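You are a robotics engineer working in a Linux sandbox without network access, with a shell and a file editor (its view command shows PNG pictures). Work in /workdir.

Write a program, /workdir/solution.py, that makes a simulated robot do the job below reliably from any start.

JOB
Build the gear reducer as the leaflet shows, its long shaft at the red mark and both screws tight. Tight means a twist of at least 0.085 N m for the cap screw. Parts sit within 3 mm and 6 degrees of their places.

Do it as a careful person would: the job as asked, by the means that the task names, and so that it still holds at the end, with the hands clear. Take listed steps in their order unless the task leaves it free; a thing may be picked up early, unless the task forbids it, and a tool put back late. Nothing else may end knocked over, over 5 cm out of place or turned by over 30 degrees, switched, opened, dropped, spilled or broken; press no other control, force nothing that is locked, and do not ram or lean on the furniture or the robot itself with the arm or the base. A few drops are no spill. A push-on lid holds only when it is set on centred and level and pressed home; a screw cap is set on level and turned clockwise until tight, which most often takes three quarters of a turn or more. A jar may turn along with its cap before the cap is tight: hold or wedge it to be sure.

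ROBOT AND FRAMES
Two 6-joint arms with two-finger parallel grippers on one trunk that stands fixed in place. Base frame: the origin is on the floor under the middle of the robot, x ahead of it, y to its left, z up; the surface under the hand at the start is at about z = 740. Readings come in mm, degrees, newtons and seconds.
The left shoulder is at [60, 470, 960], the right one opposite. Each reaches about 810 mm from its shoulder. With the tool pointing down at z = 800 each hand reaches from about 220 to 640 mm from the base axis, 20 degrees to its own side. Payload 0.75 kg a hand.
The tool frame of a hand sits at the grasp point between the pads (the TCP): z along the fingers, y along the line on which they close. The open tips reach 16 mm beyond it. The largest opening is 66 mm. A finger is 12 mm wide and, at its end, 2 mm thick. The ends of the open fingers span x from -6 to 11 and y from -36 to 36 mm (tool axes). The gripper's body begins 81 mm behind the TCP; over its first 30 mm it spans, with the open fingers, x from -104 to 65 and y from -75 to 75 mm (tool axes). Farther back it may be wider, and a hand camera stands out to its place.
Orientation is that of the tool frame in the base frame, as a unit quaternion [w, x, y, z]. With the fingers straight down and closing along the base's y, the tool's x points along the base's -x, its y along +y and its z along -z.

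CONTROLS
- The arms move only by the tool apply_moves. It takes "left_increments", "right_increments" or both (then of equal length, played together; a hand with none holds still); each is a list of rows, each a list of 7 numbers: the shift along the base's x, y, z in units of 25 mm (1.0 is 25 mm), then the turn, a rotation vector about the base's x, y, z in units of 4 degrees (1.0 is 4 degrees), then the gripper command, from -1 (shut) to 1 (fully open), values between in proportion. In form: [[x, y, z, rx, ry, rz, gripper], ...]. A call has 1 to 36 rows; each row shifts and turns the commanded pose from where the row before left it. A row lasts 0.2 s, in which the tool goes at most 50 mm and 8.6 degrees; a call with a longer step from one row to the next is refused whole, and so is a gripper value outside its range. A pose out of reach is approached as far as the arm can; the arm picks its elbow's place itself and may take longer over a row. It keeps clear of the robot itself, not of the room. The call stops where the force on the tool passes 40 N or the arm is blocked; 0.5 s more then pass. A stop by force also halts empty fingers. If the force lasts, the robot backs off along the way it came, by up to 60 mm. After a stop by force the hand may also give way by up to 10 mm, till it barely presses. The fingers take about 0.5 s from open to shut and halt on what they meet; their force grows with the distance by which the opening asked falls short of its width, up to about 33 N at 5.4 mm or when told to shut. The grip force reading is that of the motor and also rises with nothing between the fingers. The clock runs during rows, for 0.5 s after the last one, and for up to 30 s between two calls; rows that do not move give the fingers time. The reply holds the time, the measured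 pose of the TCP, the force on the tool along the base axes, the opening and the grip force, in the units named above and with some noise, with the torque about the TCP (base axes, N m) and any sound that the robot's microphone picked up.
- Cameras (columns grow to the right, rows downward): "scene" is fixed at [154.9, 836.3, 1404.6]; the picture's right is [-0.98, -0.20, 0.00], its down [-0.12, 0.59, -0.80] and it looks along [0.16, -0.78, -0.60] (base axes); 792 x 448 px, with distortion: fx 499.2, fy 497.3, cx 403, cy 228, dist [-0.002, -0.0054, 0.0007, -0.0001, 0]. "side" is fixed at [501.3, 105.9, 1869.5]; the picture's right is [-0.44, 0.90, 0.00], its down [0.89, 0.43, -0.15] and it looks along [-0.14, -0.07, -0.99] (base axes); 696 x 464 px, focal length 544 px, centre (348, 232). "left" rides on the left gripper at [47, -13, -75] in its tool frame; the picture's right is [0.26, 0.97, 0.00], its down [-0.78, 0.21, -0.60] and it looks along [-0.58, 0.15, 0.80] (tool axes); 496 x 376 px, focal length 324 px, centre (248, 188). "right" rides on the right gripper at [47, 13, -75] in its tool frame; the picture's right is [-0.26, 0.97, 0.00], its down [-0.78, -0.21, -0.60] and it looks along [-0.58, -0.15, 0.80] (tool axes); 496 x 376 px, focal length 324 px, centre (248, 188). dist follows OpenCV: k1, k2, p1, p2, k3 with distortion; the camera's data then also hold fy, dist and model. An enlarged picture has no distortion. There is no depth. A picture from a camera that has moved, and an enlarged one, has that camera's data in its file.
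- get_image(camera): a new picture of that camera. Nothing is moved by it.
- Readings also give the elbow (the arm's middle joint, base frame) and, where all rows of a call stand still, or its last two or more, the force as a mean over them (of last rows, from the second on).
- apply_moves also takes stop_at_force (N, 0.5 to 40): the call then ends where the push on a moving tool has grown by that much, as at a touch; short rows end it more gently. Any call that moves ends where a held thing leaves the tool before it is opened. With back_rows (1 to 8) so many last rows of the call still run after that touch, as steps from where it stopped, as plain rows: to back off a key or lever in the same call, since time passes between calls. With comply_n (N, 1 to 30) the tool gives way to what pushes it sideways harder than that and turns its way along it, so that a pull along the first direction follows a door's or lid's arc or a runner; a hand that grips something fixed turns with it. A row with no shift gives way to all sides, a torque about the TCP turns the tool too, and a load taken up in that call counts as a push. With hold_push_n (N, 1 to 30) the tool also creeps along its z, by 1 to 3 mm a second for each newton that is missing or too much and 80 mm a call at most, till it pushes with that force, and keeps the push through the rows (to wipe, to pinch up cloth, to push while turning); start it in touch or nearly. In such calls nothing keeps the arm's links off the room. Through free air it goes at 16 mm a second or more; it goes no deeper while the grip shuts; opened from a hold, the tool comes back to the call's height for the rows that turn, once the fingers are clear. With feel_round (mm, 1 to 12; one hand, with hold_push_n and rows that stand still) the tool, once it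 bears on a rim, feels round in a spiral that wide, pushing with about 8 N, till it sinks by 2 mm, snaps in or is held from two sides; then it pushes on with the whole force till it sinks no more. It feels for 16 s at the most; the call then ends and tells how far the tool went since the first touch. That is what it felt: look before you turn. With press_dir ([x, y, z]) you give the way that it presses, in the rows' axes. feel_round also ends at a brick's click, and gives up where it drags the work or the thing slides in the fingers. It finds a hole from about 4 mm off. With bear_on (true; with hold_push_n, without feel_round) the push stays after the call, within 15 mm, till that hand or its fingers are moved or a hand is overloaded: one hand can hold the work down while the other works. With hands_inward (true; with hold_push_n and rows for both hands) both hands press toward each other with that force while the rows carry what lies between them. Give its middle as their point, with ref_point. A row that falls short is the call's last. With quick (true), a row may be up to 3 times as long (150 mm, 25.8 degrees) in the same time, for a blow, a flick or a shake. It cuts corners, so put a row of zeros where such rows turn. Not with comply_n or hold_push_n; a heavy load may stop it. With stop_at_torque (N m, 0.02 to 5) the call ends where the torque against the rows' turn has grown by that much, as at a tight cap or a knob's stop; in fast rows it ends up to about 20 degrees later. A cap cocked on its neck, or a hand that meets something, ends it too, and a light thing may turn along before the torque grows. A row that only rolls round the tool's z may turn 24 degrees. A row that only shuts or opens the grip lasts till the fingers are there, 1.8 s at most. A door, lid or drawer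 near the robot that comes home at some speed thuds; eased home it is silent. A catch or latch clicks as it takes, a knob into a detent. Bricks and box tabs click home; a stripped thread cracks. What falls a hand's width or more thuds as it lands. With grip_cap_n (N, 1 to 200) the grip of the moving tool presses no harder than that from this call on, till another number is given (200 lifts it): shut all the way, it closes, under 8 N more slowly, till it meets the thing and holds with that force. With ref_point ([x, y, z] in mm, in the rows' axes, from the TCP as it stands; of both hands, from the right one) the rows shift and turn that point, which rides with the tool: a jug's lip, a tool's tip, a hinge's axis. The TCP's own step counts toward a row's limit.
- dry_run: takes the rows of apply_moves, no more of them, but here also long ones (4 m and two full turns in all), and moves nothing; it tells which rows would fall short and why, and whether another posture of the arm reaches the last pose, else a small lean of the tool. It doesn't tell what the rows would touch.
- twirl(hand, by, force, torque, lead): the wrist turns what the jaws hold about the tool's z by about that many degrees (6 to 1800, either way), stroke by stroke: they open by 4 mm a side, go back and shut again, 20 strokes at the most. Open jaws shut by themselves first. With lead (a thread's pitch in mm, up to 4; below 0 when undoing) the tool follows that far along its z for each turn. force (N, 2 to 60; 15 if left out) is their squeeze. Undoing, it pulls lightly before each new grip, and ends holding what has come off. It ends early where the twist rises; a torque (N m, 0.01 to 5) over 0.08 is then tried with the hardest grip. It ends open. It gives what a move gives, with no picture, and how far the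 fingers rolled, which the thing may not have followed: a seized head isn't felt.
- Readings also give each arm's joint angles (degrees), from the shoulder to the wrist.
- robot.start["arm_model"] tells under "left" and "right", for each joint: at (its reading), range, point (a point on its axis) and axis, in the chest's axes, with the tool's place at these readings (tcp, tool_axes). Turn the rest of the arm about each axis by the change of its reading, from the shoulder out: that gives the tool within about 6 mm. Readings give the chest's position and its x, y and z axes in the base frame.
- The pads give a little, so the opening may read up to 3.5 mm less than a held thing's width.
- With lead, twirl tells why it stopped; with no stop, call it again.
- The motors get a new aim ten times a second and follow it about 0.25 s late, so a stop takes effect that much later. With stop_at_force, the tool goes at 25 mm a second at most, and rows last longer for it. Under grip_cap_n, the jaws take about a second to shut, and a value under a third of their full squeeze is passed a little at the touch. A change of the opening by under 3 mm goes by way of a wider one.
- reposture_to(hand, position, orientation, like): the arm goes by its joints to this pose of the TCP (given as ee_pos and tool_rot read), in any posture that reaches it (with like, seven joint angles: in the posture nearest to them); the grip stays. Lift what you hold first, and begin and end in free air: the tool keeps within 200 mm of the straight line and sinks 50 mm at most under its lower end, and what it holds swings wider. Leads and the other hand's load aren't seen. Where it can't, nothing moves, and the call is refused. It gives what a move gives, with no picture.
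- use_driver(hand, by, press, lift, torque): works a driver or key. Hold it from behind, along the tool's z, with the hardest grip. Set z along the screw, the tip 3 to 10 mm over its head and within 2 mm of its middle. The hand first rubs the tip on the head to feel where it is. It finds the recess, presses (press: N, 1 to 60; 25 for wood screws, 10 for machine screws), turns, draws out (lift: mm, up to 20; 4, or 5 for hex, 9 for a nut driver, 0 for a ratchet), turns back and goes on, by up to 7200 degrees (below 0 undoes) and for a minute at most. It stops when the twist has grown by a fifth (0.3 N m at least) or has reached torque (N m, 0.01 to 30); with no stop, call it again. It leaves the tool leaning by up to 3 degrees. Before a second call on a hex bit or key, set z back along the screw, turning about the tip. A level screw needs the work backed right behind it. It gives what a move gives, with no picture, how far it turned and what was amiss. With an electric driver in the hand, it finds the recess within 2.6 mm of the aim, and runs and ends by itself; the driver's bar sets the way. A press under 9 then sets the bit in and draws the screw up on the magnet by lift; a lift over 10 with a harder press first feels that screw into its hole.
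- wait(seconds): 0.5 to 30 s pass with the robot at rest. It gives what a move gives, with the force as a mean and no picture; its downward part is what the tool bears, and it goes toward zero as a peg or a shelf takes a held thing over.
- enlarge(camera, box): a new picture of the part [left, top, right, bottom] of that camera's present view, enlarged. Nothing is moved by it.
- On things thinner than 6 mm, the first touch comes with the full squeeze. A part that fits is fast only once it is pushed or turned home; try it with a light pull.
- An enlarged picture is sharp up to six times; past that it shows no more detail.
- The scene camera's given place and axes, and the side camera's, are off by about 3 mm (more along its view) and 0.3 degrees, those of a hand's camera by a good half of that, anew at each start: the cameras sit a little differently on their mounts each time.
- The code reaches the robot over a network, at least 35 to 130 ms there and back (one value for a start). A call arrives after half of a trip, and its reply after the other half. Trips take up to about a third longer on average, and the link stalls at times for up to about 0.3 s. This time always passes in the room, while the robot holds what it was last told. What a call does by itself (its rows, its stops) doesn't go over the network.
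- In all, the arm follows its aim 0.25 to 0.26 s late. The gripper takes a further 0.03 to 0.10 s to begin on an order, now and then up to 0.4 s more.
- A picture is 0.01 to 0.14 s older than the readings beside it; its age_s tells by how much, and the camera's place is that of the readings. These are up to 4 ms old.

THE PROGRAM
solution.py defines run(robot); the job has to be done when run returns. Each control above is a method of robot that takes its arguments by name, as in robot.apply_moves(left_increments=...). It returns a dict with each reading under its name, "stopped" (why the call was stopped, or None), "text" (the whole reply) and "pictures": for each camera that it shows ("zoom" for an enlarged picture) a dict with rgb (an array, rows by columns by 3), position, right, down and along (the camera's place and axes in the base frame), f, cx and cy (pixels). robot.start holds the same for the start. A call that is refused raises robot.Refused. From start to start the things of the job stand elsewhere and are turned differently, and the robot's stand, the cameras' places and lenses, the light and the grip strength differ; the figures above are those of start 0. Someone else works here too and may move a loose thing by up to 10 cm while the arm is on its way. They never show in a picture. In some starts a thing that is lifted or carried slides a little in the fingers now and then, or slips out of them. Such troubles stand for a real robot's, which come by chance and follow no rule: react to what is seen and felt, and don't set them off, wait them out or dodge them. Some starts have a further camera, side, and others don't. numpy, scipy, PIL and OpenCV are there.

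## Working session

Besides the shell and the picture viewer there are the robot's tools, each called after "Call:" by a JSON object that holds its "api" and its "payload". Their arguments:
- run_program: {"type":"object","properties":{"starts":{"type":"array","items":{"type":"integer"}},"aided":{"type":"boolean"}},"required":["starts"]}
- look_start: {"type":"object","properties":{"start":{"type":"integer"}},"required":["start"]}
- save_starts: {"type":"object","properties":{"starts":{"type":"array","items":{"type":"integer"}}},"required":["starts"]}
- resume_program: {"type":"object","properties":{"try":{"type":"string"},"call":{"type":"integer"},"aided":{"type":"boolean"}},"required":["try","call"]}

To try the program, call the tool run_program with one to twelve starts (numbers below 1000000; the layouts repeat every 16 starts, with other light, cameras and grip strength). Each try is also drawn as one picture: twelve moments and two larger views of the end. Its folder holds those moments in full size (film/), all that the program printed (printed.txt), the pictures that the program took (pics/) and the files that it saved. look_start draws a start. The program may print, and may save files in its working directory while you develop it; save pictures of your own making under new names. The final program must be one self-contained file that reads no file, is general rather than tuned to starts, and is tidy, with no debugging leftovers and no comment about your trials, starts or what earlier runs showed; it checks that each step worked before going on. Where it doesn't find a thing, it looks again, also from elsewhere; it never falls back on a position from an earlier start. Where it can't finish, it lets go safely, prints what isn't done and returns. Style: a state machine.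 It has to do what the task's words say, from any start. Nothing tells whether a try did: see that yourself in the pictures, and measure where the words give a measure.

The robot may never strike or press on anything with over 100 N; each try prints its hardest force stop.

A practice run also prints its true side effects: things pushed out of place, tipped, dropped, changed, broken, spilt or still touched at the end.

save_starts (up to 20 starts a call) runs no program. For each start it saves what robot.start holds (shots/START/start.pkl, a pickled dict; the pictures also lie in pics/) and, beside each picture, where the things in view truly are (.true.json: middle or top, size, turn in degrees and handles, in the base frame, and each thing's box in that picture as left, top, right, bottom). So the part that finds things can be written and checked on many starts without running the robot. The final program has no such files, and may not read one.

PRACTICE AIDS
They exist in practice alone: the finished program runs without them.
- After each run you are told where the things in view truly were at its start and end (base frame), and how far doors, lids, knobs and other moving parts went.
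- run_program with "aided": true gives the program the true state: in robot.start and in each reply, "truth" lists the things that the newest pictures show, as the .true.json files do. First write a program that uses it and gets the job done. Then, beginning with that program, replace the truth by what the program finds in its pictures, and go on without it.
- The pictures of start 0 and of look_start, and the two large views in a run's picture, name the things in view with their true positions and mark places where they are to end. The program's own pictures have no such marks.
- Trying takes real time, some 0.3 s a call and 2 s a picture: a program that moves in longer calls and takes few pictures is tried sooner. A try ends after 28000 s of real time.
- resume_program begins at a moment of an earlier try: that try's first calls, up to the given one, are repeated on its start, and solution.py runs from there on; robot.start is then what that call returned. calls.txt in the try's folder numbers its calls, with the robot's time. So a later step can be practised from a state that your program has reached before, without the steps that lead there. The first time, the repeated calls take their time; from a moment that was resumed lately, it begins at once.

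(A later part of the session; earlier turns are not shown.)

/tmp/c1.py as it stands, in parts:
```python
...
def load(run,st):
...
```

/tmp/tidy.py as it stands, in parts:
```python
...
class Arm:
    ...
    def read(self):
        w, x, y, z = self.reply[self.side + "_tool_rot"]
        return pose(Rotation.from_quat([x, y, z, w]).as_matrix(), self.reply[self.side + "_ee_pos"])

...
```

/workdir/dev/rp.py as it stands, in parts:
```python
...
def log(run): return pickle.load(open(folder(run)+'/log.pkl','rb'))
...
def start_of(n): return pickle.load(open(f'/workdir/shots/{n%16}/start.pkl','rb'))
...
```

```bash
cd /workdir; cat src/40_shapes.py
```

```text
# ---------------------------------------------------------------- the shapes of the things
# Each shape stands on its origin with z up.

def lying(angle, height):
    return pose(rot(1, angle), (0, 0, height))


class Shape:
    name = ""
    period = 0.0     # the turn after which it looks the same; 0 if it is round
    grain = 1.2      # about half the distance between its edges
    height = 0.0
    radius = 0.0     # of its footprint
    solids = ()
    width = 0.0      # between the fingers
    pinch = 0.0      # the height at which it is gripped
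    grips = 10       # the steps, in degrees, in which the hand may be turned round it
    fits = 10        # and those in which it may be turned in its place
    mouths = ()      # where other things go into it or over it
    leeway = 0.3     # how far its top may lie off its place once it is seated
    on_shaft = False  # whether it goes over a shaft, which it might pull out when it is lifted again
    hides = False     # whether, in the hand, it hides too much of the reducer
    bore = None      # a model that tells its turn, where its own edges leave that open
    paint = None     # the colour by which it is first noticed,
    patch = (0, 0)   # the least and the most area of that colour,
    spots = ()       # where the middle of such an area may lie,
    span = 8.0       # and how far off that middle may seem to be
    stands = np.eye(4)  # its usual pose on the table,
    lies = None         # and that of a rod that has fallen over

    def bodies(self):
        return [(np.eye(4), solid) for solid in self.solids]

    def lasting_edges(self, eye):
        """The edges that stay where they are once it is seated, even as shafts turn and lean."""
        return self.edges(eye)

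    def turns(self, T):
        """The turns about the vertical at which to try it, resting like T, when nothing is known of its turn."""
        period, radius = (self.period, self.radius) if tilt_of(T) < 45 else (360, max(self.radius, self.height / 2))
        count = int(period / np.degrees(1.8 * self.grain / radius)) + 1
        return (np.arange(count) - count // 2) * period / count


class Base(Shape):
    """The red mark lies at -x."""
    name, period, grain, height, radius = "base", 360.0, 2.5, 92.0, 144.0
    paint, patch, spots, span = "red", (300, 1300), [(-116, -32, 15)], 12.0
    plate, seats, posts = 14.5, (-60.0, 0.0, 60.0), (-118.0, 118.0)
    solids = [block(-135, 135, -50, 50, 0, 14.5)] + [cylinder(8, 15, 92, x) for x in posts]
    mouths = [(x, 0, 18) for x in seats] + [(x, 0, 92) for x in posts]

    def edges(self, eye, empty=seats):
        pockets = [contour(eye, rectangle(x - 24.7, x + 24.7, -29.75, 29.75), 15, 18, LIGHTER, 6, True) for x in empty]
        tops = [circle(r, 92, change, 12, x) for x in self.posts for r, change in ((2.7, LIGHTER), (7.85, DARKER))]
        return np.vstack(pockets + tops + [contour(eye, rectangle(-95.4, 95.4, -36.85, 36.85), 15, 18, LIGHTER, 6),
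                                           contour(eye, rectangle(-131.1, -101.1, -46, -18), 15.2, 15.2, OFF_RED, 5)])


class Housing(Shape):
    period, radius, pinch, fits, patch, spots = 180.0, 35.0, 12.5, 180, (1200, 4800), [(0, 0, 8)]
    corners = rectangle(-26.7, 26.7, -21.7, 21.7)  # of the flange, which are rounded

    def __init__(self, paint, change, height, boss):
        self.name, self.paint, self.change, self.height, self.boss = paint + " housing", paint, change, height, boss
        self.width, self.mouths = 2 * boss, [(0, 0, height)]
        self.solids = [prism(rounded(29, 24, 7.7), 0, 4.4), cylinder(boss, 4.4, height)]

    def edges(self, eye, foot=0.0):
        return np.vstack([contour(eye, rounded(29, 24, 7.7), foot, 4.4, self.change, 3.5),
                          circle(14.58, self.height, ANY), circle(self.boss - 0.82, self.height, ANY)])

    def lasting_edges(self, eye):
        return self.edges(eye, 3.5)


class Bearing(Shape):
    name, grain, height, radius, width, pinch = "bearing", 0.8, 12.0, 13.0, 26.0, 9.5
    paint, patch, spots, span = "red", (60, 480), [(0, 0, 12)], 6.0
    solids, mouths = [cylinder(13, 0, 12)], [(0, 0, 12)]

    def edges(self, eye):
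        return np.vstack([circle(10.85, 12, OFF_RED), circle(7.2, 12, -OFF_RED, 24), circle(12.65, 12, DARKER),
                          circle(5.6, 12, LIGHTER, 20)])


class Shaft(Shape):
    """A round foot, a collar, a hexagon and a round end; the long one has a thinner hexagon on top of that."""
    period, grain, radius, width, pinch, grips = 60.0, 0.8, 8.0, 11.6, 53.0, 60
    paint, patch, spots, span = "odd", (300, 2200), [(0, 0, 42)], 18.0
    lies, thickness, mouths, leeway = lying(92, 8.6), 11.5, [(0, 0, 80)], 2.5

    def __init__(self, name, collar, height, change):
        self.name, self.collar, self.height, self.change = name + " shaft", collar, height, change
        self.end = 80.5 if height > 81 else 78.6  # of the round part, below its chamfer
        self.solids = [cylinder(4.8, 2.4, 16), cylinder(8, 16.4, collar), prism(hexagon(11.6), collar, 65), cylinder(4.8, 65, self.end)]
        if height > 81:
            self.solids.append(prism(hexagon(7.2), self.end, height - 2.2))

    def edges(self, eye):
        change, collar, top = self.change, self.collar, self.height - 2.2
        edges = [near_side(eye, circle(4.8, 2.4, change, 16)), flanks(eye, 4.8, 2.4, 16, change, 3),
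                 cylinder_outline(eye, 8, 16.4, collar - 0.4, change, 20),
                 near_side(eye, contour(eye, hexagon(11.6), collar, collar, ANY, 2.5)),
                 hexagon_flanks(eye, 11.6, collar, 65, change, 6), contour(eye, hexagon(11.6), 65, 65, ANY, 1.5),
                 near_side(eye, circle(4.8, 67, ANY, 16)), flanks(eye, 4.8, 67, self.end, change, 3), circle(4.8, self.end, ANY, 20)]
        if collar > 20:
            edges += [flanks(eye, 8, 16.4, collar, change, 4), near_side(eye, circle(8, collar - 0.4, ANY, 20))]
        if top > 81:
            edges += [hexagon_flanks(eye, 7.2, 81, top, change, 4), contour(eye, hexagon(7.2), top, top, ANY, 1.5),
                      near_side(eye, contour(eye, hexagon(7.2), 81, 81, ANY, 1.5))]
        return np.vstack(edges)

    def lasting_edges(self, eye):
        return np.zeros((0, 12))


class Bore(Shape):
    """The hexagonal hole in a gear's hub."""
    period, grain, radius = 60.0, 0.8, 7.0

    def edges(self, eye):
        return contour(eye, hexagon(12.3), Gear.height, Gear.height, LIGHTER, 1.0)


class Gear(Shape):
    grain, height, disc, hub, width, pinch, fits, bore = 0.9, 22.0, 10.0, 14.0, 28.0, 16.5, 60, Bore()
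    on_shaft, leeway = True, 1.5

    def __init__(self, name, teeth, paint, patch):
        self.name, self.period, self.radius, self.hides = name + " gear", 360 / teeth, teeth + 2.0, teeth > 30
        self.paint, self.patch, self.spots, self.span = paint, patch, [(0, 0, 10)], teeth / 3
        tooth = [(-2.5, -2.0), (0, -1.4), (2, -0.55), (2, 0.55), (0, 1.4), (-2.5, 2.0)]
        self.outline = np.array([(teeth + out) * unit(k * self.period + np.degrees(side / teeth))
                                 for k in range(teeth) for out, side in tooth])
        self.solids = [cylinder(teeth + 2.3, 0, self.disc), cylinder(self.hub, self.disc, self.height)]

    def edges(self, eye):
        teeth = contour(eye, self.outline, self.disc, self.disc, ANY, 99)
        return np.vstack([teeth[np.isin(np.arange(len(teeth)) % 6, (1, 2, 3))], self.lasting_edges(eye)])

    def lasting_edges(self, eye):
        return circle(self.hub - 0.6, self.height, ANY, 40)


class Bar(Shape):
    name, period, grain, height, radius, width, pinch = "bridge bar", 180.0, 2.0, 10.0, 131.0, 28.0, 3.5
    paint, patch, spots, span = "yellow", (50, 300), [(x, 0, 10) for x in Base.seats], 7.0
    grips, fits, on_shaft, hides, leeway = 180, 180, True, True, 2.5
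    stands, mouths = shift(z=11), [(x, 0, 10) for x in Base.posts]
    solids = [block(-130, 130, -14, 14, 0, 10)]

    def edges(self, eye):
        outline = rectangle(-130, 130, -14, 14)
        return np.vstack([contour(eye, outline, 0, 10, ANY, 4), near_side(eye, contour(eye, outline, 10, 10, ANY, 6))]
                         + [circle(7, 10, OFF_YELLOW, 16, x) for x in Base.seats]
                         + [circle(3.3, 10, ANY, 16, x) for x in Base.posts])

    def lasting_edges(self, eye):
        return np.zeros((0, 12))


class Screw(Shape):
    name, grain, radius, shank, height, width, pinch = "screw", 0.8, 5.0, 36.0, 42.0, 9.7, 39.0
    paint, patch, spots = "odd", (100, 650), [(0, 0, 24)]
    lies, thickness = lying(86.8, 2.8), 6.5
    solids = [cylinder(2.9, 0.5, shank), cylinder(4.8, shank, height)]

    def edges(self, eye):
        return np.vstack([cylinder_outline(eye, 4.83, self.shank + 0.2, self.height - 0.5, LIGHTER, 24),
                          flanks(eye, 4.83, self.shank, self.height - 0.5, LIGHTER, 3), circle(3.3, self.height, LIGHTER, 16),
                          cylinder_outline(eye, 2.8, 2.0, self.shank, LIGHTER, 12), flanks(eye, 2.8, 2, self.shank, LIGHTER, 10)])


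class Wheel(Shape):
    name, height, radius, width, pinch, on_shaft, hides = "hand wheel", 22.0, 21.0, 42.0, 14.5, True, True
    paint, patch, spots = "green", (800, 2800), [(0, 0, 17)]
    solids = [cylinder(9, 0, 10), cylinder(21, 10, 22)]

    def edges(self, eye):
        return np.vstack([cylinder_outline(eye, 20.9, 10.2, 20.3, OFF_GREEN, 48), circle(18.8, 22, ANY, 24)])


class Rack(Shape):
    """The wooden stand of the shafts."""
    name, period, grain, height, radius = "rack", 360.0, 3.0, 22.0, 128.0
    paint, patch, spots, span = "yellow", (9000, 32000), [(0, -30, 14)], 36.0
    solids = ([block(-90, 90, -25, 25, 0, 22), block(-90, 90, -92, -25, 0, 6)]
              + [cylinder(radius, 6, top, x, -66) for x in Base.seats for radius, top in ((8, 10), (4.5, 22))])

    def edges(self, eye):
        return np.vstack([contour(eye, rectangle(-90, 90, -25, 25), 22, 22, ANY, 8),
                          contour(eye, rectangle(-90, 90, -92, -25), 6, 6, ANY, 8)])


class ToolBlock(Shape):
    """The metal stand of the screws, with the screwdriver in it."""
    name, period, grain, height, radius = "tool block", 360.0, 2.5, 130.0, 110.0
    paint, patch, spots, span = "orange", (500, 5500), [(43, 0, 95)], 18.0
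    solids = [block(-65, 65, -29, 29, 0, 30), cylinder(18, 30, 132, 43)]

    def edges(self, eye):
        outline = rectangle(-65, 65, -29, 29)
        return np.vstack([contour(eye, outline, 30, 30, ANY, 6), contour(eye, outline, 0, 30, ANY, 12)]
                         + [contour(eye, polygon(4.9, 12) + [x, 0], 40, 46, LIGHTER) for x in (-43, -9)])


class Sticks(Shape):
    """What the bridge bar lies on at first."""
    name, height, radius = "sticks", 12.0, 100.0
    solids = [block(x - 6, x + 6, -32, 32, 0, 12) for x in (-88, 88)]


class Assembly(Base):
    """The base with the things that sit on it; their poses count from the base."""
    grain = 1.5

    def __init__(self):
        self.things = []

    def bodies(self):
        return super().bodies() + [body for thing in self.things for body in thing.bodies()]

    def edges(self, eye):
        seated = [moved(thing.pose, thing.shape.lasting_edges(carry(inv(thing.pose), [eye])[0])) for thing in self.things]
        empty = [x for x in self.seats if all(abs(thing.pose[0, 3] - x) > 15 for thing in self.things)]
        return np.vstack([super().edges(eye, empty)] + seated + [flanks(eye, 8, 30, 88, ANY, 8, x) for x in self.posts])

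    def mouth(self, along, level):
        """The mouth at that place that is nearest to the level, and the thing that it belongs to (None for the base)."""
        mouths = [(np.array(point, float), None) for point in self.mouths]
        mouths += [(carry(thing.pose, [point])[0], thing) for thing in self.things for point in thing.shape.mouths]
        return min(mouths, key=lambda mouth: abs(mouth[0][2] - level) + 1000 * (abs(mouth[0][0] - along) > 15))

    def seat(self, thing, T, level):
        """Enters a seated thing's measured pose, as far as its leeway allows; gives the shift that is left over."""
        top, places = carry(T, [[0, 0, thing.shape.height]])[0, :2], np.array(self.seats + self.posts)
        off = top - [places[np.abs(places - top[0]).argmin()], 0]
        excess = off * max(0, 1 - thing.shape.leeway / (norm(off) + 1e-9))
        thing.pose = upright([*(top - excess), level], 90 if isinstance(thing.shape, Housing) else yaw_of(T))
        return excess

    def partner(self, step):
        """The gear with which that of the step has to mesh, or None."""
        return next((thing for thing in self.things if step.shape is LARGE_GEAR and thing.shape is SMALL_GEAR
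                     and abs(thing.pose[2, 3] - step.place[2, 3]) < 9), None)


class Thing:
    def __init__(self, shape, T):
        self.shape, self.pose = shape, T

    def bodies(self):
        return [(self.pose @ T, solid) for T, solid in self.shape.bodies()]


BASE, BEARING, BAR, SCREW, WHEEL = Base(), Bearing(), Bar(), Screw(), Wheel()
RACK, TOOL_BLOCK, STICKS = Rack(), ToolBlock(), Sticks()
BLUE_HOUSING, GREEN_HOUSING = Housing("blue", OFF_BLUE, 22.75, 18.6), Housing("green", OFF_GREEN, 19.65, 20.5)
LONG_SHAFT, SHORT_SHAFT = Shaft("long", 19.0, 98.0, ANY), Shaft("short", 19.0, 81.0, LIGHTER)
STEPPED_SHAFT = Shaft("stepped", 41.0, 81.0, OFF_YELLOW)
SMALL_GEAR, LARGE_GEAR = Gear("small", 20, "red", (700, 2800)), Gear("large", 40, "yellow", (3000, 8500))
COMES_WITH = {  # what is found along with a shape, and where
    RACK: [(shape, upright([x, 0, 6], 30)) for shape, x in zip((STEPPED_SHAFT, LONG_SHAFT, SHORT_SHAFT), Base.seats)],
    TOOL_BLOCK: [(SCREW, shift(x, 0, 4)) for x in (-43, -9)],
    BAR: [(STICKS, shift(z=-12))]}


# ---------------------------------------------------------------- the hand, in the tool frame

PINCH = np.array([3.0, 0.0, 14.0])  # where the fingers, which lean inward, meet a thing
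FINGER = np.array([  # z, x from, x to, and inner and outer face counted from the tip's inner face
    [16, -2, 8, 0, 1.5], [0, -8, 13, 1, 7], [-20, -15, 19, 3, 15], [-35, -21, 25, 4, 23], [-50, -26, 32, 5.5, 27],
    [-72, -18, 22, 6, 27]])
PALM = np.array([(-18, 23, -75, 75, -104, -72), (43, 67, -25, 25, -93, -69), (-104, -35, -23, 23, -125, -81),
                 (-36, 36, -24, 24, -200, -100)])  # boxes: the rail, the camera, the drive and the wrist
FINGER_SOLIDS = [Solid([[x, side * y, z] for z, *row in FINGER for x in row[:2] for y in row[2:]]) for side in (-1, 1)]


class Fingers(Shape):
    """The outline of the open fingers as the hand's own camera sees it."""
    period, grain = 360.0, 2.0

    def edges(self, eye):
        left = np.vstack([segment([7, 32.77, 16], [-1.47, 32.77, 16], [0, -1, 1], LIGHTER, 8),
                          segment([-1.47, 32.77, 16], [-14.21, 36.24, -20], [-1, 0, 0], LIGHTER, 12),
                          segment([8.06, 35.66, 16], [13.49, 46.28, -10], [1, 0, 0], LIGHTER, 12)])
        return np.vstack([left, left * ([1, -1, 1] * 3 + [1, 1, 1])])


def finger_bodies(tool, opening):
    return [(tool @ shift(y=side * opening / 2), solid) for side, solid in zip((-1, 1), FINGER_SOLIDS)]


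def box_points(x0, x1, y0, y1, z0, z1, step):
    axes = [np.linspace(a, b, int(np.ceil((b - a) / step)) + 1) for a, b in ((x0, x1), (y0, y1), (z0, z1))]
    points = np.stack(np.meshgrid(*axes), -1).reshape(-1, 3)
    return points[((points == [x0, y0, z0]) | (points == [x1, y1, z1])).any(1)]


@lru_cache(16)
def hand_points(opening, tips=True):
    """Points spread over the hand's surface."""
    points = [box_points(*box, 15) for box in PALM]
    points = [box[box[:, 2] >= box[:, 2].max() - 70] for box in points]
    for z in np.arange(16 if tips else 8, -72, -8):
        x0, x1, inner, outer = (np.interp(-z, -FINGER[:, 0], column) for column in FINGER.T[1:])
        ring = box_points(x0, x1, inner + opening / 2, outer + opening / 2, z, z, 12)
        points += [ring, ring * [1, -1, 1]]
    return np.vstack(points)
```

```bash
cd /workdir; ls runs/027 | head -30; cat dev/lg.sh; cat dev/rp.py; cat src/15_dev.py; sed -n 1,60p src/10_geometry.py
```

```text
#!/bin/bash
# lg.sh start from,to  -> compact log
f=$(ls -d /workdir/runs/*_start$1 | tail -1)/log.txt
sed -n "${2:-1,\$}p" $f | grep -v 'calib\|^-- \(approach\|grasp\|present\|line_up\|insert\|release\|check\|plan\|lift\|recover\|stroke\)' | sed 's/stopped in row [0-9]* ([a-z]* hand): //; s/; the commanded pose is now the measured one//; s/-0\. /0 /g; s/-0\.]/0]/g; s/\([0-9]\)\.\([] ,]\)/\1\2/g; s/\([0-9]\)\.0\([], )]\)/\1\2/g; s/^ *//; s/out of reach, approached as far as the arm can/REACH/; s/ \[p\([0-9]*\)\]/ p\1/' | cut -c1-${3:-170}
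"""replay helpers: state(run, picture number) -> bench, arm, view, snap"""
exec(open('/workdir/dev/lib.py').read())
import functools
SHAPES={s.name:s for s in list(globals().values()) if isinstance(s,Shape)}
def folder(run): return sorted(glob.glob('/workdir/runs/'+str(run).replace(':','*_start') if ':' in str(run) else f'/workdir/runs/*_start{run}'))[-1]
@functools.lru_cache(40)
def log(run): return pickle.load(open(folder(run)+'/log.pkl','rb'))
def text(run): return [l.rstrip() for l in open(folder(run)+'/log.txt') if 'joints allow' not in l or '|' in l]
def picture(run,n):
    F=sorted([f for f in glob.glob(f'{folder(run)}/pics/*.png') if '/000_' not in f],key=lambda f:int(f.split('/')[-1].split('_')[0]));N=list(log(run)['snaps']);assert len(F)==len(N),(len(F),len(N));f=F[N.index(n)];d=json.load(open(f[:-4]+'.json'));d['rgb']=cv2.imread(f)[:,:,::-1].copy();return d
@functools.lru_cache(40)
def start_of(n): return pickle.load(open(f'/workdir/shots/{n%16}/start.pkl','rb'))
class FakeRobot:
    def __init__(s,n): s.start=start_of(n)
def state(run,n):
    S=log(run)['snaps'][n];b=Bench(FakeRobot(int(folder(run).split('start')[-1])));arm=b.arms[S['side']=='right'];arm.errors,arm.mount=S['errors'],S['mount']
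    b.table=S['table'];b.reducer.pose=S['base'].copy();b.things=[b.reducer if k=='base' else Thing(SHAPES[k],T.copy()) for k,T in S['things']];b.reducer.shape.things=[Thing(SHAPES[k],T.copy()) for k,T in S['seated']]
    pic=picture(run,n);tool=arm.at(arm.inverse(camera_pose(pic)@inv(arm.mount)));arm.opening=lambda:S['opening'];arm.tool=lambda:tool;arm.load=SHAPES.get(S['load']);arm.in_hand=S['in_hand']
    v=b.view_from(arm,tool,pic);b.look=lambda *a,**k:b.view_from(arm,tool,pic);return b,arm,v,S
def truth(S,word=''):
    T=S['truth'] or [];T=T['things'] if isinstance(T,dict) else T;return [t for t in T if word in t['name']]
VERB=[1]
def say(*a):
    if VERB[0]: print(*[round(float(x),2) if isinstance(x,(float,np.floating)) else x for x in a])
SHOWN=[]
def show(tag,v,*items): SHOWN.append((tag,v,items));return ''
snapshot=truth_near=lambda *a:''
def draw(run,n,plain=False,s=1.0):
    b,arm,v,S=state(run,n);im=cv2.resize((255*(v.rgb/255)**.8).astype(np.uint8),None,fx=s,fy=s,interpolation=cv2.INTER_CUBIC);tags=''
    for tag,items in S.get('shown',[]):
        tags+=' '+tag
        for name,asm,T in [] if plain else items:
            m=b.reducer.shape if asm else SHAPES[name];others=(arm.held().bodies() if arm.load else []) if asm else [] if tag not in('check','inspect') else b.reducer.bodies()
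            im=overlay(v,m,T,others,s,im)
    cv2.putText(im,f'{run} p{n}{tags}',(4,im.shape[0]-8),0,.55,(255,255,0),2);return im
#devblock
import pickle, time, os, traceback, re
np.set_printoptions(suppress=True, precision=1, linewidth=250)
MOVES = []; SNAPS = {}; LOG = []; ROBOT = []
def say(*a):
    if not LOG: LOG.append(open("log.txt", "w"))
    text = " ".join(str(round(float(x), 2) if isinstance(x, (float, np.floating)) else x) for x in a)
    LOG[0].write(re.sub(r"\[ +", "[", re.sub(r"(?<=\S)  +", " ", text)) + "\n"); LOG[0].flush()
def show(tag, v, *items):
    n = ROBOT[0].calls + 1
    SNAPS[n].setdefault("shown", []).append((tag, [(getattr(m, "name", ""), isinstance(m, Assembly), T) for m, T, _ in items]))
    return "[p%d]" % n
def snapshot(bench, arm):
    r = ROBOT[0]
    SNAPS[r.calls + 1] = dict(side=arm.side, errors=arm.errors.copy(), mount=arm.mount, opening=arm.opening(), load=arm.load and arm.load.name, in_hand=None if arm.in_hand is None else arm.in_hand.copy(), table=bench.table,
        base=bench.reducer.pose.copy(), things=[(t.shape.name, t.pose.copy()) for t in bench.things], seated=[(t.shape.name, t.pose.copy()) for t in bench.reducer.shape.things], truth=r.last.get("truth"))
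def truth_near(bench, thing):
    T = ROBOT[0].last.get("truth") or []; T = T["things"] if isinstance(T, dict) else T
    return [(t["centre"], t["yaw"], t["tilt"]) for t in T if t["name"].split()[-1] == thing.shape.name.split()[-1] and norm(np.array(t["centre"][:2]) - thing.pose[:2, 3]) < 35]
class Counted:
    def __init__(self, robot):
        self._robot, self.start, self.Refused, self.calls, self.last, self.t, self.stops = robot, robot.start, robot.Refused, 0, robot.start, 0, ""
        ROBOT[:] = [self]
    def __getattr__(self, name):
        def call(**k):
            self.calls += 1
            self.last = r = getattr(self._robot, name)(**k)
            self.t = r.get("t", self.t)
            if name == "apply_moves":
                extra = [l for l in r["text"].split("\n") if not re.match(r"(t|left_.*|right_.*|chest .*|truth):|.* joints allow a turn", l) and l != self.stops]
                for l in extra:
                    if l.startswith("stops so far"): self.stops = l
                if extra: say("      TEXT", self.calls, " | ".join(extra)[:260])
            return r
        return call
def dev_run(job):
    n = int(os.getcwd().split("start")[-1])
    if "dev_setup" in globals(): dev_setup(job, n)
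    try: job.run()
    except Exception: say(traceback.format_exc()); print(traceback.format_exc()[-400:])
    finally: pickle.dump(dict(moves=MOVES, snaps=SNAPS), open("log.pkl", "wb"))
#enddev
from collections import Counter, namedtuple
from functools import cached_property, lru_cache
from itertools import chain, islice

import cv2
import numpy as np
from scipy.optimize import least_squares
from scipy.spatial import ConvexHull
from scipy.spatial.transform import Rotation

inv = np.linalg.inv
norm = np.linalg.norm


class Setback(Exception):
    """A step did not work out; the state machine decides what to do about it."""


class Lost(Setback):
    """A thing isn't where it was taken to be."""

    def __init__(self, shape, point, why):
        super().__init__("the %s %s" % (shape.name, why))
        self.point = point


class Slip(Lost):
    """A held thing has left the fingers."""


class Jam(Setback):
    """A held thing didn't go into its place."""


# ---------------------------------------------------------------- geometry (mm, degrees, 4 x 4 poses)

def pose(R=None, p=(0, 0, 0)):
    R = np.eye(3) if R is None else np.asarray(R)
    T = np.zeros(np.broadcast_shapes(R.shape[:-2], np.shape(p)[:-1]) + (4, 4))
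    T[..., :3, :3], T[..., :3, 3], T[..., 3, 3] = R, p, 1
    return T


def rot(axis, degrees):
    """Rotation matrices about x (0), y (1) or z (2)."""
    a = np.radians(degrees)
    i, j = (axis + 1) % 3, (axis + 2) % 3
    R = np.zeros(np.shape(a) + (3, 3))
    R[..., axis, axis] = 1
    R[..., i, i] = R[..., j, j] = np.cos(a)
    R[..., j, i], R[..., i, j] = np.sin(a), -np.sin(a)
    return R


def shift(x=0.0, y=0.0, z=0.0):
    return pose(p=np.stack(np.broadcast_arrays(x, y, z), -1))


def spin(degrees):
    return pose(rot(2, degrees))ls: cannot access 'runs/027': No such file or directory
```

```bash
cd /workdir; ls -d runs/*027* | head -20; f=$(ls -d runs/*_start246|tail -1); grep -n "leg hand wheel" $f/log.txt | head; n=$(grep -n "leg hand wheel" $f/log.txt | head -1 | cut -d: -f1); dev/lg.sh 246 $n,$((n+110)) 190
```

```text
runs/027_start240
runs/027_start241
runs/027_start242
runs/027_start243
runs/027_start244
runs/027_start246
runs/027_start248
runs/027_start251
runs/027_start252
runs/027_start253
runs/027_start254
runs/027_start255
750:===== leg hand wheel right 7.77 pitch 25.0 170.0 [207.9 -401.4 739.6] False
825:===== leg hand wheel left 2.74 pitch 20.0 10.0 [475.4 11.2 846.5] False
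===== leg hand wheel right 7.77 pitch 25 170 [207.9 -401.4 739.6] False
-- survey r hand wheel t 1623.7 call 1027
base 0.83 58 [0.1 -0.1 0.1 -0.5 2.6 -1.4] p1030
part long shaft 0.71 35 [-60.2 0.9 123.3] -135.99 was [-60.1 1.3] -136.69 p1031
inspect hand wheel 0.79 34 [0.1 -0.2 0 -1.1 -0.2 0.9] -0 p1033 [([205, -402, 751], -53, 0)]
grasp [0.1 0.2 -0.2 0.8 -0.2 -0.1] 40.9
held 0.7 32 [1.1 2.3 -0.1 2.2 -0.3 0.3] 40.9 p1040
base 0.83 38 [0 0 0.1 0.8 -0.2 0.9] p1041
part long shaft 0.73 32 [-61.5 0.9 123.4] -140.55 was [-60.2 0.9] -135.99 p1042
held 0.64 29 [0 0 0 -0.1 0 -0.2] 40.9 p1044
base 1 19 [0.1 -0.1 0 0.7 -0.2 0.8] p1045
dip 0 12 [0 0] [0.1 -0.2 0 0.9 -0.1 15.3] [0.5 -0.6 0.1 1.9 1.8 14.7] [0.9 -1 9 ]
swung 35 [0.4 -0.8 0.3 -0.6 2.1 14.6] [0.1 -0.7 3.4]
swung -70 [0.4 -0.2 -0.2 2.4 -1.4 13 ] [-4.2 -7.3 2.1]
dip 1 12 [0 0] [0.2 0 0.2 -0.1 0.5 18.9] [0.5 -1 0.1 3.5 0.7 13.7] [-1.6 -4.2 6.6]
swung 75 [0.1 -0.4 -0.2 -1 0.9 11.2] [-5.7 -5.8 1.2]
held 0.51 23 [-0.6 -13 0 -1.1 0.6 -1.1] 41 p1058
!!!! Jam('the hand wheel has swivelled in the fingers')
held 0.53 24 [-0.7 0.1 0 0.5 -0.3 0.4] 41.1 p1062
base 0.83 38 [0 0 0.2 0.9 -0.6 1.3] p1063
part long shaft 0.57 28 [-61.7 2.6 122.1] -143.71 was [-61.5 0.9] -140.55 p1064
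held 0.4 18 [0.1 0.7 0 -0.3 0.2 -0.2] 41.1 p1066
base 0.8 37 [0 0 0 0.5 -1 1.2] p1067
dip 0 12 [0 0] [0.1 0.1 0 0.2 0 14.5] [0 -0.3 -0.2 1.7 -0.2 12.8] [-0.9 -1.7 5.3]
swung 35 [0.1 -0.4 -0.2 0.5 1.2 12.3] [-6.1 -5.2 1.9]
swung -70 [0.2 -0.2 0 3.5 -1.8 11.9] [-2.2 -5.7 2.5]
dip 1 12 [0 0] [0.1 0 0.1 -0.5 0.3 15.7] [0.5 -0.9 -0.2 2.4 1.2 14.9] [-0.3 -1.5 7.9]
swung 75 [0.4 -0.3 -0.1 0.2 1.1 11.1] [-4.7 -3.5 2.3]
held 0.54 25 [-1.3 -7.6 0 1.2 -0.3 0.6] 41.5 p1080
dip 2 12 [0.1 -1.5] [-0.2 0 0.1 -1.2 -2 12.3] [0.7 -0.2 -0.4 0.2 -0.3 12.7] [-4.5 -3.4 8 ]
swung -75 [-0.2 -0.2 -0.1 1.1 -2.4 9.5] [-2.4 -5.5 1.2]
more [0 -0.5 -0.2 1.7 -1.8 9.2] [-1 -1.9 5.9]
dip 3 12 [0.9 1.2] [0.1 0 -0.2 1.5 0.8 16.1] [0.5 -0.6 0.1 1.7 3 15.1] [0.5 -0.3 6 ]
swung 75 [0.4 -0.1 -0.2 1 2.3 12 ] [-6.4 -4.9 4.1]
dip 4 12 [-1.5 -0.2] [-0.1 -0.4 0.1 -1 0.3 13.5] [0.7 -0.5 -0.3 0.2 0.8 12.4] [-1.4 -1.2 4.8]
swung -75 [0 0 -0.4 1.8 -2.1 10.5] [-1 -5.1 1.3]
more [0.1 -0.8 -0.2 3.1 -1.7 10 ] [-0.9 -1.7 8.1]
held 0.64 30 [-3.2 -15.9 0.2 10.8 -1.3 4.3] 40.9 p1095
!!!! Jam('the hand wheel has swivelled in the fingers')
held 0.6 28 [0 -0.3 0 0.7 0.5 -0.2] 40.9 p1099
base 0.72 72 [-0.3 -0.3 0.1 -6.5 0.3 -1.2] p1100
part long shaft 0.46 24 [-64.7 0.7 123.8] -169.65 was [-61.5 0.9] -140.55 p1101
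held 0.4 18 [-0.1 0.2 0 1 1.1 0 ] 40.9 p1103
base 1 46 [0 0 0 1.5 -0.7 1.2] p1104
dip 0 12 [0 0] [0 -0.2 0 -0.2 0.1 14.7] [-0.1 -0.1 0.4 -0.3 0.1 7.8] [-1.4 -1.2 1.8]
down [0.7 0.1 -0.2 0.2 1.8 5.5] [-0.8 0.7 6.5]
down [0.7 0 -0.1 -0.1 2 5 ] [-1.2 1 4.9]
held 0.29 13 [-0.2 1.5 0 7.6 -4.9 1.7] 40.9 p1112
down [0.5 0.3 0.4 -2.8 3.6 0.2] [-2.1 -0.3 4.8]
held 0.22 10 [2.2 0.2 0 4.4 -2.3 0.8] 41.1 p1114
inserted [0.5 0.3 0.4 -2.8 3.6 0.2]
seated 0 0 | 0.34 12 [3.2 -3.7 0 -1 3.5 -1.5] | 0.38 18 [-0.3 1.9 0 -6.6 -2 6.7] p1118 [([468, 24, 856], -124, 31)]
seated 0.97 90 | 0.13 7 [-0.2 1.9 0 -0.9 0.3 -0.5] | 0.15 8 [-1.7 12.7 -0.3 -5.3 -1.8 4.6] p1120 [([468, 24, 856], -124, 31)]
seated 0.69 44 | 0.15 8 [-1.8 -4.3 0 0.6 -0.6 -1.7] | 0.15 8 [0 -2.2 0 1.7 0.4 8.2] p1122 [([468, 24, 856], -124, 31)]
seated 0.85 73 | 0.13 7 [-2.2 1 0 -3.8 -0.9 -0.6] | 0.12 6 [-2.2 -3.4 0 -0.7 0.1 4.8] p1124 [([468, 24, 856], -124, 31)]
part long shaft 0.58 31 [-61.3 1.9 122.2] -152.5 was [-61.5 0.9] -140.55 p1125
!!!! Setback("the hand wheel doesn't sit in its place")
===== leg hand wheel left 2.74 pitch 20 10 [475.4 11.2 846.5] False
-- survey l hand wheel t 1803.2 call 1125
base 0.86 164 [0.2 0 0.1 -0.1 -0.6 1.5] p1129
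part long shaft 0.18 9 [-59.9 0.5 122.1] -130.11 was [-61.5 0.9] -140.55 p1130
inspect hand wheel 0.41 13 [1.2 -0.5 0 -14.1 1.9 -0.2] -71.65 p1132 [([468, 24, 856], -124, 31)]
inspect hand wheel 0.41 21 [0.7 -4.6 0 -12.4 -0.2 -0.9] -71.64 p1134 [([468, 24, 856], -124, 31)]
!!!! Lost("the hand wheel isn't where it was")
-- take_stock l hand wheel t 1818.8 call 1134
identify small gear 0.43 0.43 0.25 0.25 [431.5 51.5 762.7] -12.55 0.49 p1145
identify bearing 0.42 0.42 0.28 0.28 [646.9 -1.1 736.3] -0 0.73 p1158
identify small gear 0.52 0.52 0.31 0.31 [441 61.3 743.4] -3.46 4.14 p1166
identify small gear 0.41 0.36 0.23 0.21 [453.3 53.2 736.8] -13.39 1.16 p1174
identify small gear 0.49 0.49 0.26 0.26 [445.7 60.9 739.8] 7.05 4.34 p1196
stock ['hand wheel']
!!!! Setback('not found: hand wheel')
-- take_stock l hand wheel t 1917.9 call 1196
identify small gear 0.54 0.4 0.34 0.24 [440.4 62.5 745.8] -4.67 2.56 p1208
identify small gear 0.45 0.45 0.32 0.32 [447.9 74.5 725.3] -3.92 3.59 p1218
identify small gear 0.41 0.41 0.23 0.2 [455.2 54.2 735.1] -2.2 0.47 p1229
identify small gear 0.42 0.42 0.23 0.23 [447.7 71.4 733.1] 0.15 1.88 p1232
identify bearing 0.43 0.43 0.3 0.3 [647.8 -0.6 734.9] 0 0.64 p1233
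identify small gear 0.46 0.46 0.31 0.31 [440 61.2 744.3] 13.65 3.96 p1241
identify small gear 0.41 0.36 0.27 0.25 [448.2 68.5 734 ] -5.16 1.84 p1247
stock ['hand wheel']
!!!! Setback('not found: hand wheel')
-- take_stock l hand wheel t 2009.9 call 1260
identify small gear 0.5 0.37 0.38 0.27 [440.5 61.5 745.8] -5.09 2.39 p1272
identify small gear 0.44 0.44 0.25 0.25 [447.1 73.2 726.6] -4.73 3.58 p1282
identify small gear 0.44 0.44 0.23 0.23 [446.4 57.6 743.1] -0.31 1.75 p1293
```

```bash
cd /workdir; cat dev/ins.py; python3 dev/ins.py "hand wheel" 027 026 025 | cut -c1-260
```

```text
import sys,glob,re
# usage: ins.py name batch...   one line per insertion: heights reached by each move
name=sys.argv[1]
for b in sys.argv[2:]:
  for d in sorted(glob.glob(f'/workdir/runs/{b}*_start*')):
    try: L=open(d+'/log.txt').read().split('\n')
    except: continue
    cur=None;pitch=''
    for l in L:
        if l.startswith('===== leg'):
            m=re.search(r'leg (.*) (left|right) \S+ pitch (\S+)',l);pitch=m.group(3);nm=m.group(1)
        if l.startswith('-- insert') and name in l: cur=[];lev=None;continue
        if cur is None: continue
        v=re.findall(r'\[([^\]]*)\]',l);w=l.split()
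        if not w: continue
        f=lambda s:[float(x) for x in s.split()]
        if w[0]=='dip':
            if w[2]!=lev: cur.append('|%s:'%w[2]);lev=w[2]
            cur.append('%.0f'%f(v[2])[5] if 0 else 'd%.1f'%f(v[2])[5])
        elif w[0] in('more','down'): cur.append(w[0][0].upper()+'%.1f'%f(v[0])[5])
        elif w[0]=='swung': cur.append('s%.1f'%f(v[0])[5])
        elif w[0]=='held':
            x=f(v[0]);t=(x[0]**2+x[1]**2)**.5
            if t>2.5: cur.append('(sw%.0f)'%t)
        elif w[0] in('!!!!',) or l.startswith('-- release'):
            print(d.split('start')[-1],'p'+pitch[:-2],' '.join(cur)[:330],l[5:40] if w[0]=='!!!!' else '');cur=None
240 p-10 |12.0: d12.9 s8.8 M7.9 D3.4 D2.9 D1.0 
242 p10 |12.0: d10.2 M7.3 D2.1 (sw3) 
243 p20 |12.0: d14.1 s14.4 s9.2 M7.1 D4.1 D1.9 
244 p5 |12.0: d6.8 D1.6 
246 p25 |12.0: d14.7 s14.6 s13.0 d13.7 s11.2 (sw13) Jam('the hand wheel has swivelled i
246 p25 |12.0: d12.8 s12.3 s11.9 d14.9 s11.1 (sw8) d12.7 s9.5 M9.2 d15.1 s12.0 d12.4 s10.5 M10.0 (sw16) Jam('the hand wheel has swivelled i
246 p25 |12.0: d7.8 D5.5 D5.0 D0.2 
248 p5 |12.0: d12.3 s10.3 M8.0 D7.7 (sw3) D5.4 D4.3 D3.5 
251 p0 |12.0: d11.9 s9.9 M8.8 s8.6 M8.1 D7.4 (sw8) D3.5 D-0.7 (sw3) 
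252 p0 |12.0: d13.4 s9.4 M7.4 D5.6 D3.7 D3.3 (sw5) D0.9 
253 p30 |12.0: d14.1 s14.1 s8.7 M6.7 D3.5 D2.7 (sw3) 
254 p15 |12.0: d13.3 s12.0 s10.3 M8.0 D6.8 D0.3 
255 p25 |12.0: d13.6 s10.6 M8.7 s8.5 M7.7 D7.5 (sw7) D2.8 D2.2 
227 p25 |12.0: d13.2 s10.7 M10.4 s10.5 M8.8 d15.3 s10.6 M9.2 (sw8) d12.0 s11.3 d15.2 s11.1 d11.2 s11.1 (sw8) d13.7 s11.7 d14.1 (sw9) Jam('the hand wheel hangs 14 mm abo
227 p25 |12.0: d11.2 s11.1 s10.8 M8.6 d13.5 s10.7 M9.8 (sw6) d12.6 s11.9 d14.8 s10.2 M8.4 D8.2 (sw8) D8.0 (sw8) D7.8 (sw8) D7.2 (sw4) (sw4) 
228 p5 |12.0: d15.0 s14.9 s15.4 d15.1 s15.1 (sw5) d11.4 s11.5 d13.1 s12.3 d11.7 s7.7 D7.0 D6.3 D4.9 D4.5 
229 p10 |12.0: d16.1 s16.1 s16.2 d15.6 s13.8 (sw19) Jam('the hand wheel has swivelled i
229 p10 |12.0: d11.1 s10.6 M8.7 s6.9 D4.0 D3.5 D2.0 
231 p0 |12.0: d12.7 s9.0 M7.1 D4.3 D3.8 (sw5) D0.8 
233 p0 |12.0: d13.3 s12.1 s10.9 M7.3 D4.9 D4.2 (sw6) D1.6 
234 p0 |12.0: d13.0 s10.7 M8.1 D5.8 D5.4 (sw8) D1.7 
238 p15 |12.0: d15.8 s9.5 M7.6 D4.6 D4.3 (sw6) D2.1 
239 p35 |12.0: d11.4 s9.8 M4.5 D1.0 
192 p-10 |12.0: d14.3 s14.4 s12.6 d7.0 D2.6 D1.3 (sw5) 
193 p35 |12.0: d11.3 s12.1 s9.2 M9.1 d9.8 M7.4 D2.3 (sw3) 
195 p25 |12.0: d14.4 s14.0 s12.6 d11.3 s8.5 D6.8 D5.0 D4.4 (sw10) D-0.2 
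196 p5 |12.0: d13.6 s12.9 s12.6 d12.1 s12.6 (sw17) Jam('the hand wheel has swivelled i
196 p5 |12.0: d13.9 s11.0 M7.6 D4.6 D3.6 (sw7) D2.1 
197 p10 |12.0: d14.6 s14.0 s10.6 M9.4 d9.4 M9.2 s9.6 M9.4 (sw21) Jam('the hand wheel has swivelled i
197 p10 |12.0: d13.4 s12.9 s9.1 M6.7 D4.5 D4.2 D1.3 (sw5) 
199 p0 |12.0: d12.4 s11.7 s9.8 M7.4 D4.9 D3.9 (sw4) D0.0 
203 p0 |12.0: d13.3 s10.8 M5.4 D2.5 D1.3 (sw3) 
206 p15 |12.0: d15.4 s15.5 s15.3 d15.1 s15.3 d15.0 s15.4 d15.0 s15.3 d11.6 s8.4 D1.5 
207 p25 |12.0: d13.8 s13.9 s13.5 d13.1 s10.4 M8.8 d15.3 s14.7 d13.1 s8.0 D3.0 D2.8 D1.3 
210 p10 |12.0: d14.9 s14.7 s7.8 D1.1 (sw3) 
```

```bash
cd /workdir; d=runs/027_start246; ls $d; sed -n '1,6p;300,306p' $d/calls.txt | cut -c1-400; wc $d/calls.txt; ls $d/pics | sed -n '1,14p'; cat $d/pics/$(ls $d/pics | grep json | sed -n 40p) | cut -c1-900; cat > /tmp/h.py <<'E'
import glob,re,collections
Q=collections.defaultdict(list)
for d in sorted(glob.glob('/workdir/runs/02[567]*_start*')):
    L=open(d+'/log.txt').read().split('\n');nm=None;q=None
    for i,l in enumerate(L):
        if l.startswith('-- insert'): nm=re.match(r'-- insert \w (.*) t ',l).group(1)
        if l.strip().startswith('held'): q=float(l.split()[1]),int(l.split()[2])
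        if l.startswith('-- release'):
            ok=True
            for m in L[i+1:i+30]:
                if m.startswith('!!!!'): ok=False;break
                if m.startswith('-- plan'): break
            Q[nm].append((q,ok,d[-3:]))
for k,v in Q.items(): print(k,len(v),'unseen:',[(x[0],x[1],x[2]) for x in v if x[0][0]<=0.5 or x[0][1]<=15][:14],'| bad seen',[(x[0],x[2]) for x in v if not x[1] and x[0][0]>0.5])
E
python3 /tmp/h.py
```

```text
calls.txt
film
film.png
log.pkl
log.txt
pics
printed.txt
solution.py
1 0.1 s get_image
2 0.8 s get_image
3 5.5 s apply_moves
4 8.9 s apply_moves
5 8.9 s get_image
6 10.6 s enlarge
300 448.8 s apply_moves
301 451.6 s apply_moves
302 453.1 s apply_moves
303 453.2 s enlarge
304 458.6 s apply_moves
305 462.1 s apply_moves
306 462.2 s enlarge
 1831  7324 43720 runs/027_start246/calls.txt
000_left.json
000_left.png
000_right.json
000_right.png
000_scene.json
000_scene.png
000_side.json
000_side.png
001_left.json
001_left.png
002_right.json
002_right.png
006_right.json
006_right.png
{"position": [424.9, -537.9, 1091.7], "right": [-0.0745, 0.9864, -0.1471], "down": [0.9524, 0.1141, 0.2827], "along": [0.2956, -0.119, -0.9479], "f": 324.2, "cx": 248.0, "cy": 188.0, "age_s": 0.031}
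blue housing 67 unseen: [((0.08, 4), False, '217')] | bad seen []
green housing 31 unseen: [] | bad seen []
bearing 101 unseen: [((0.16, 17), False, '244')] | bad seen [((0.82, 82), '206'), ((0.75, 77), '217'), ((0.75, 78), '238')]
long shaft 35 unseen: [] | bad seen []
short shaft 30 unseen: [((0.45, 28), True, '240')] | bad seen []
stepped shaft 30 unseen: [((0.5, 43), True, '234'), ((0.5, 34), True, '242'), ((0.44, 37), True, '246'), ((0.49, 44), True, '252'), ((0.48, 41), True, '254')] | bad seen []
small gear 60 unseen: [] | bad seen []
large gear 62 unseen: [((0.43, 33), True, '203'), ((0.27, 34), False, '225'), ((0.44, 34), True, '231')] | bad seen [((0.67, 37), '225'), ((0.88, 84), '233')]
bridge bar 33 unseen: [] | bad seen []
screw 65 unseen: [((0.33, 10), True, '193'), ((0.4, 6), True, '196'), ((0.47, 15), True, '199'), ((0.62, 10), True, '206'), ((0.58, 14), True, '224'), ((0.26, 7), True, '226'), ((0.48, 15), True, '229'), ((0.52, 14), True, '229'), ((0.65, 15), True, '233'), ((0.37, 11), True, '240'), ((0.48, 10), False, '241'), ((0.61, 14), True, '251'), ((0.71, 15), True, '253'), ((0.39, 12), True, '254')] | bad seen [((0.67, 16), '230')]
hand wheel 29 unseen: [((0.41, 19), True, '227'), ((0.22, 10), False, '246'), ((0.49, 22), True, '248')] | bad seen []
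```

```bash
cd /workdir; grep -H "tight travel" runs/02[4567]*_start*/log.txt | sed 's/runs\///; s/\/log.txt://; s/np.float64//g' | cut -c1-140 | awk '{print}' | head -40; grep -n "def wrap" -A4 src/10_geometry.py; cat > /tmp/q.py <<'E'
exec(open('/workdir/dev/rp.py').read())
import glob
lo=np.array([-120,-60,22,-80,12,-172]);hi=np.array([120,67,150,80,123,172])
for d in sorted(glob.glob('/workdir/runs/02[67]*_start*')):
    M=pickle.load(open(d+'/log.pkl','rb'))['moves'];out=[]
    for k,(side,here,path,aim,there,speed,load,*_) in enumerate(M):
        ex=np.maximum(lo-path,path-hi).max(0)
        if ex[[0,1,3,4,5]].max()>3 or ex[2]>12: out.append((k,load,int(ex.argmax())+1,int(ex.max()),int(np.abs(there-path[-1]).max())))
    print(d[-12:],len(M),out[:8])
E
OMP_NUM_THREADS=1 python3 /tmp/q.py | cut -c1-260
```

```text
027_start241   tight travel left [618.1 172. 930.5] ((-22.11091464359069), (-1014.3291450586064))
027_start241   tight travel left [620.2 170.4 928.1] ((-13.057794886213719), (-914.3291450586064))
91:def wrap(angle, period=360.0):
92-    return (angle + period / 2) % period - period / 2
93-
94-
95-def unit(degrees):
026_start224 367 []
026_start225 563 [(296, 'large gear', 4, 73, 16), (297, 'large gear', 4, 75, 14), (298, 'large gear', 4, 89, 9), (299, 'large gear', 4, 90, 10), (300, 'large gear', 4, 91, 8), (301, 'large gear', 4, 82, 19), (302, 'large gear', 4, 60, 19), (303, 'large gear', 
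026_start226 399 []
026_start227 673 []
026_start228 861 []
026_start229 699 []
026_start230 306 [(100, 'bridge bar', 3, 10, 3), (101, 'bridge bar', 3, 10, 3)]
026_start231 650 []
026_start233 799 []
026_start234 536 []
026_start238 637 []
026_start239 732 []
027_start240 513 []
027_start241 898 [(179, 'bearing', 3, 10, 10), (180, 'bearing', 2, 7, 7), (181, 'bearing', 2, 3, 1), (185, 'bearing', 2, 3, 1), (186, 'bearing', 2, 3, 0), (187, 'bearing', 2, 3, 1), (188, 'bearing', 2, 3, 0), (189, 'bearing', 2, 4, 0)]
027_start242 499 []
027_start243 669 []
027_start244 657 []
027_start246 1071 []
027_start248 529 []
027_start251 525 []
027_start252 505 []
027_start253 479 []
027_start254 599 []
027_start255 630 []
```

```bash
cd /workdir; cat > /tmp/q.py <<'E'
exec(open('/workdir/dev/rp.py').read())
import glob
np.set_printoptions(suppress=True,precision=0,linewidth=200)
lo=np.array([-120,-60,22,-80,12,-172]);hi=np.array([120,67,150,80,123,172])
for d in ['/workdir/runs/026_start225','/workdir/runs/027_start241']:
    M=pickle.load(open(d+'/log.pkl','rb'))['moves'];n=0
    for k,(side,here,path,aim,there,speed,load,*_) in enumerate(M):
        ex=np.maximum(lo-path,path-hi).max(0)
        if ex[[3,4,5]].max()>3 and n<7:
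            n+=1
            if n==1: print('prev',M[k-1][1],M[k-1][2][-1],M[k-1][4])
            print(k,load,speed,len(path),here,path[-1],there,ex)
print(start_of(0)['arm_model']['left']['range'])
E
OMP_NUM_THREADS=1 python3 /tmp/q.py | cut -c1-260
```

```text
prev [44. 55. 59. -7. 10.  5.] [ 42.  56.  60.  24.  13. -25.] [ 42.  55.  59.  26.  12. -30.]
296 large gear 6 4 [ 42.  55.  59.  26.  12. -30.] [  42.   56.   68.  154.   11. -155.] [  42.   54.   65.  137.    8. -142.] [-78. -11. -37.  74.   5. -17.]
297 large gear 2 5 [  42.   54.   65.  137.    8. -142.] [  42.   57.   67.  156.   12. -157.] [  42.   54.   65.  141.    9. -147.] [-78. -10. -43.  76.   4. -15.]
298 large gear 4 4 [  42.   54.   65.  141.    9. -147.] [  43.   56.   68.  170.   10. -170.] [  43.   54.   66.  160.    6. -161.] [-77. -11. -43.  90.   3.  -2.]
299 large gear 6 3 [  43.   54.   66.  160.    6. -161.] [  43.   56.   68.  170.   10. -170.] [  43.   55.   67.  160.    6. -160.] [-77. -11. -44.  90.   6.  -2.]
300 large gear 2 3 [  43.   55.   67.  160.    6. -160.] [  43.   57.   68.  171.   11. -171.] [  43.   56.   66.  162.    7. -164.] [-77. -10. -45.  91.   6.  -1.]
301 large gear 4 2 [  43.   56.   66.  162.    7. -164.] [  41.   56.   67.  140.   12. -142.] [  41.   56.   66.  120.    9. -124.] [-77. -11. -44.  82.   5.  -8.]
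302 large gear 6 2 [  41.   56.   66.  120.    9. -124.] [  41.   56.   67.  140.   12. -143.] [  41.   56.   66.  120.   10. -124.] [-79. -11. -44.  60.   3. -29.]
prev [ -44.   61.   56.   11.  102. -168.] [ -44.   59.   57.   11.  104. -167.] [ -44.   59.   57.   11.  103. -168.]
595 bridge bar 25.0 33 [ -44.   59.   57.   11.  103. -168.] [-18.  56.  33. -38.  81.  73.] [ -39.   17.  101.   43.   28. -158.] [-76.  -8.  -2. -42.  21.  -4.]
600 bridge bar 7 18 [ -42.   17.  101.   52.   32. -175.] [-31.  63.  29. -36.  70.  64.] [ -27.   68.   11.  -40.   93. -168.] [-78.  -4.  -7.  94.   5.   4.]
601 bridge bar 20.0 15 [ -27.   68.   11.  -40.   93. -168.] [-31.  63.  29. -36.  70.  65.] [-31.  58.  37. -35.  66. -78.] [-89.   1.  11. -38. -30.   5.]
877 None 6 3 [-41.  43.  37.  10. 119.  26.] [-41.  47.  26.  10. 126.  28.] [-41.  46.  27.  10. 126.  28.] [ -79.  -20.   -4.  -70.    3. -144.]
879 None 6 3 [-41.  44.  36.  10. 119.  27.] [-41.  47.  25.  11. 127.  28.] [-41.  46.  28.  11. 125.  28.] [ -79.  -20.   -3.  -69.    4. -144.]
881 None 6 3 [-41.  43.  37.  10. 119.  26.] [-41.  47.  26.  11. 126.  28.] [-41.  46.  27.  11. 126.  28.] [ -79.  -20.   -4.  -69.    3. -144.]
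883 None 6 3 [-41.  44.  36.  10. 119.  27.] [-41.  47.  24.  11. 127.  28.] [-41.  46.  27.  11. 126.  28.] [ -79.  -20.   -2.  -69.    4. -144.]
[[-175.0, 175.0], [-104.0, 70.0], [0.0, 0.0], [2.0, 178.0], [-175.0, 175.0], [-105.0, 126.0], [-175.0, 175.0]]
```

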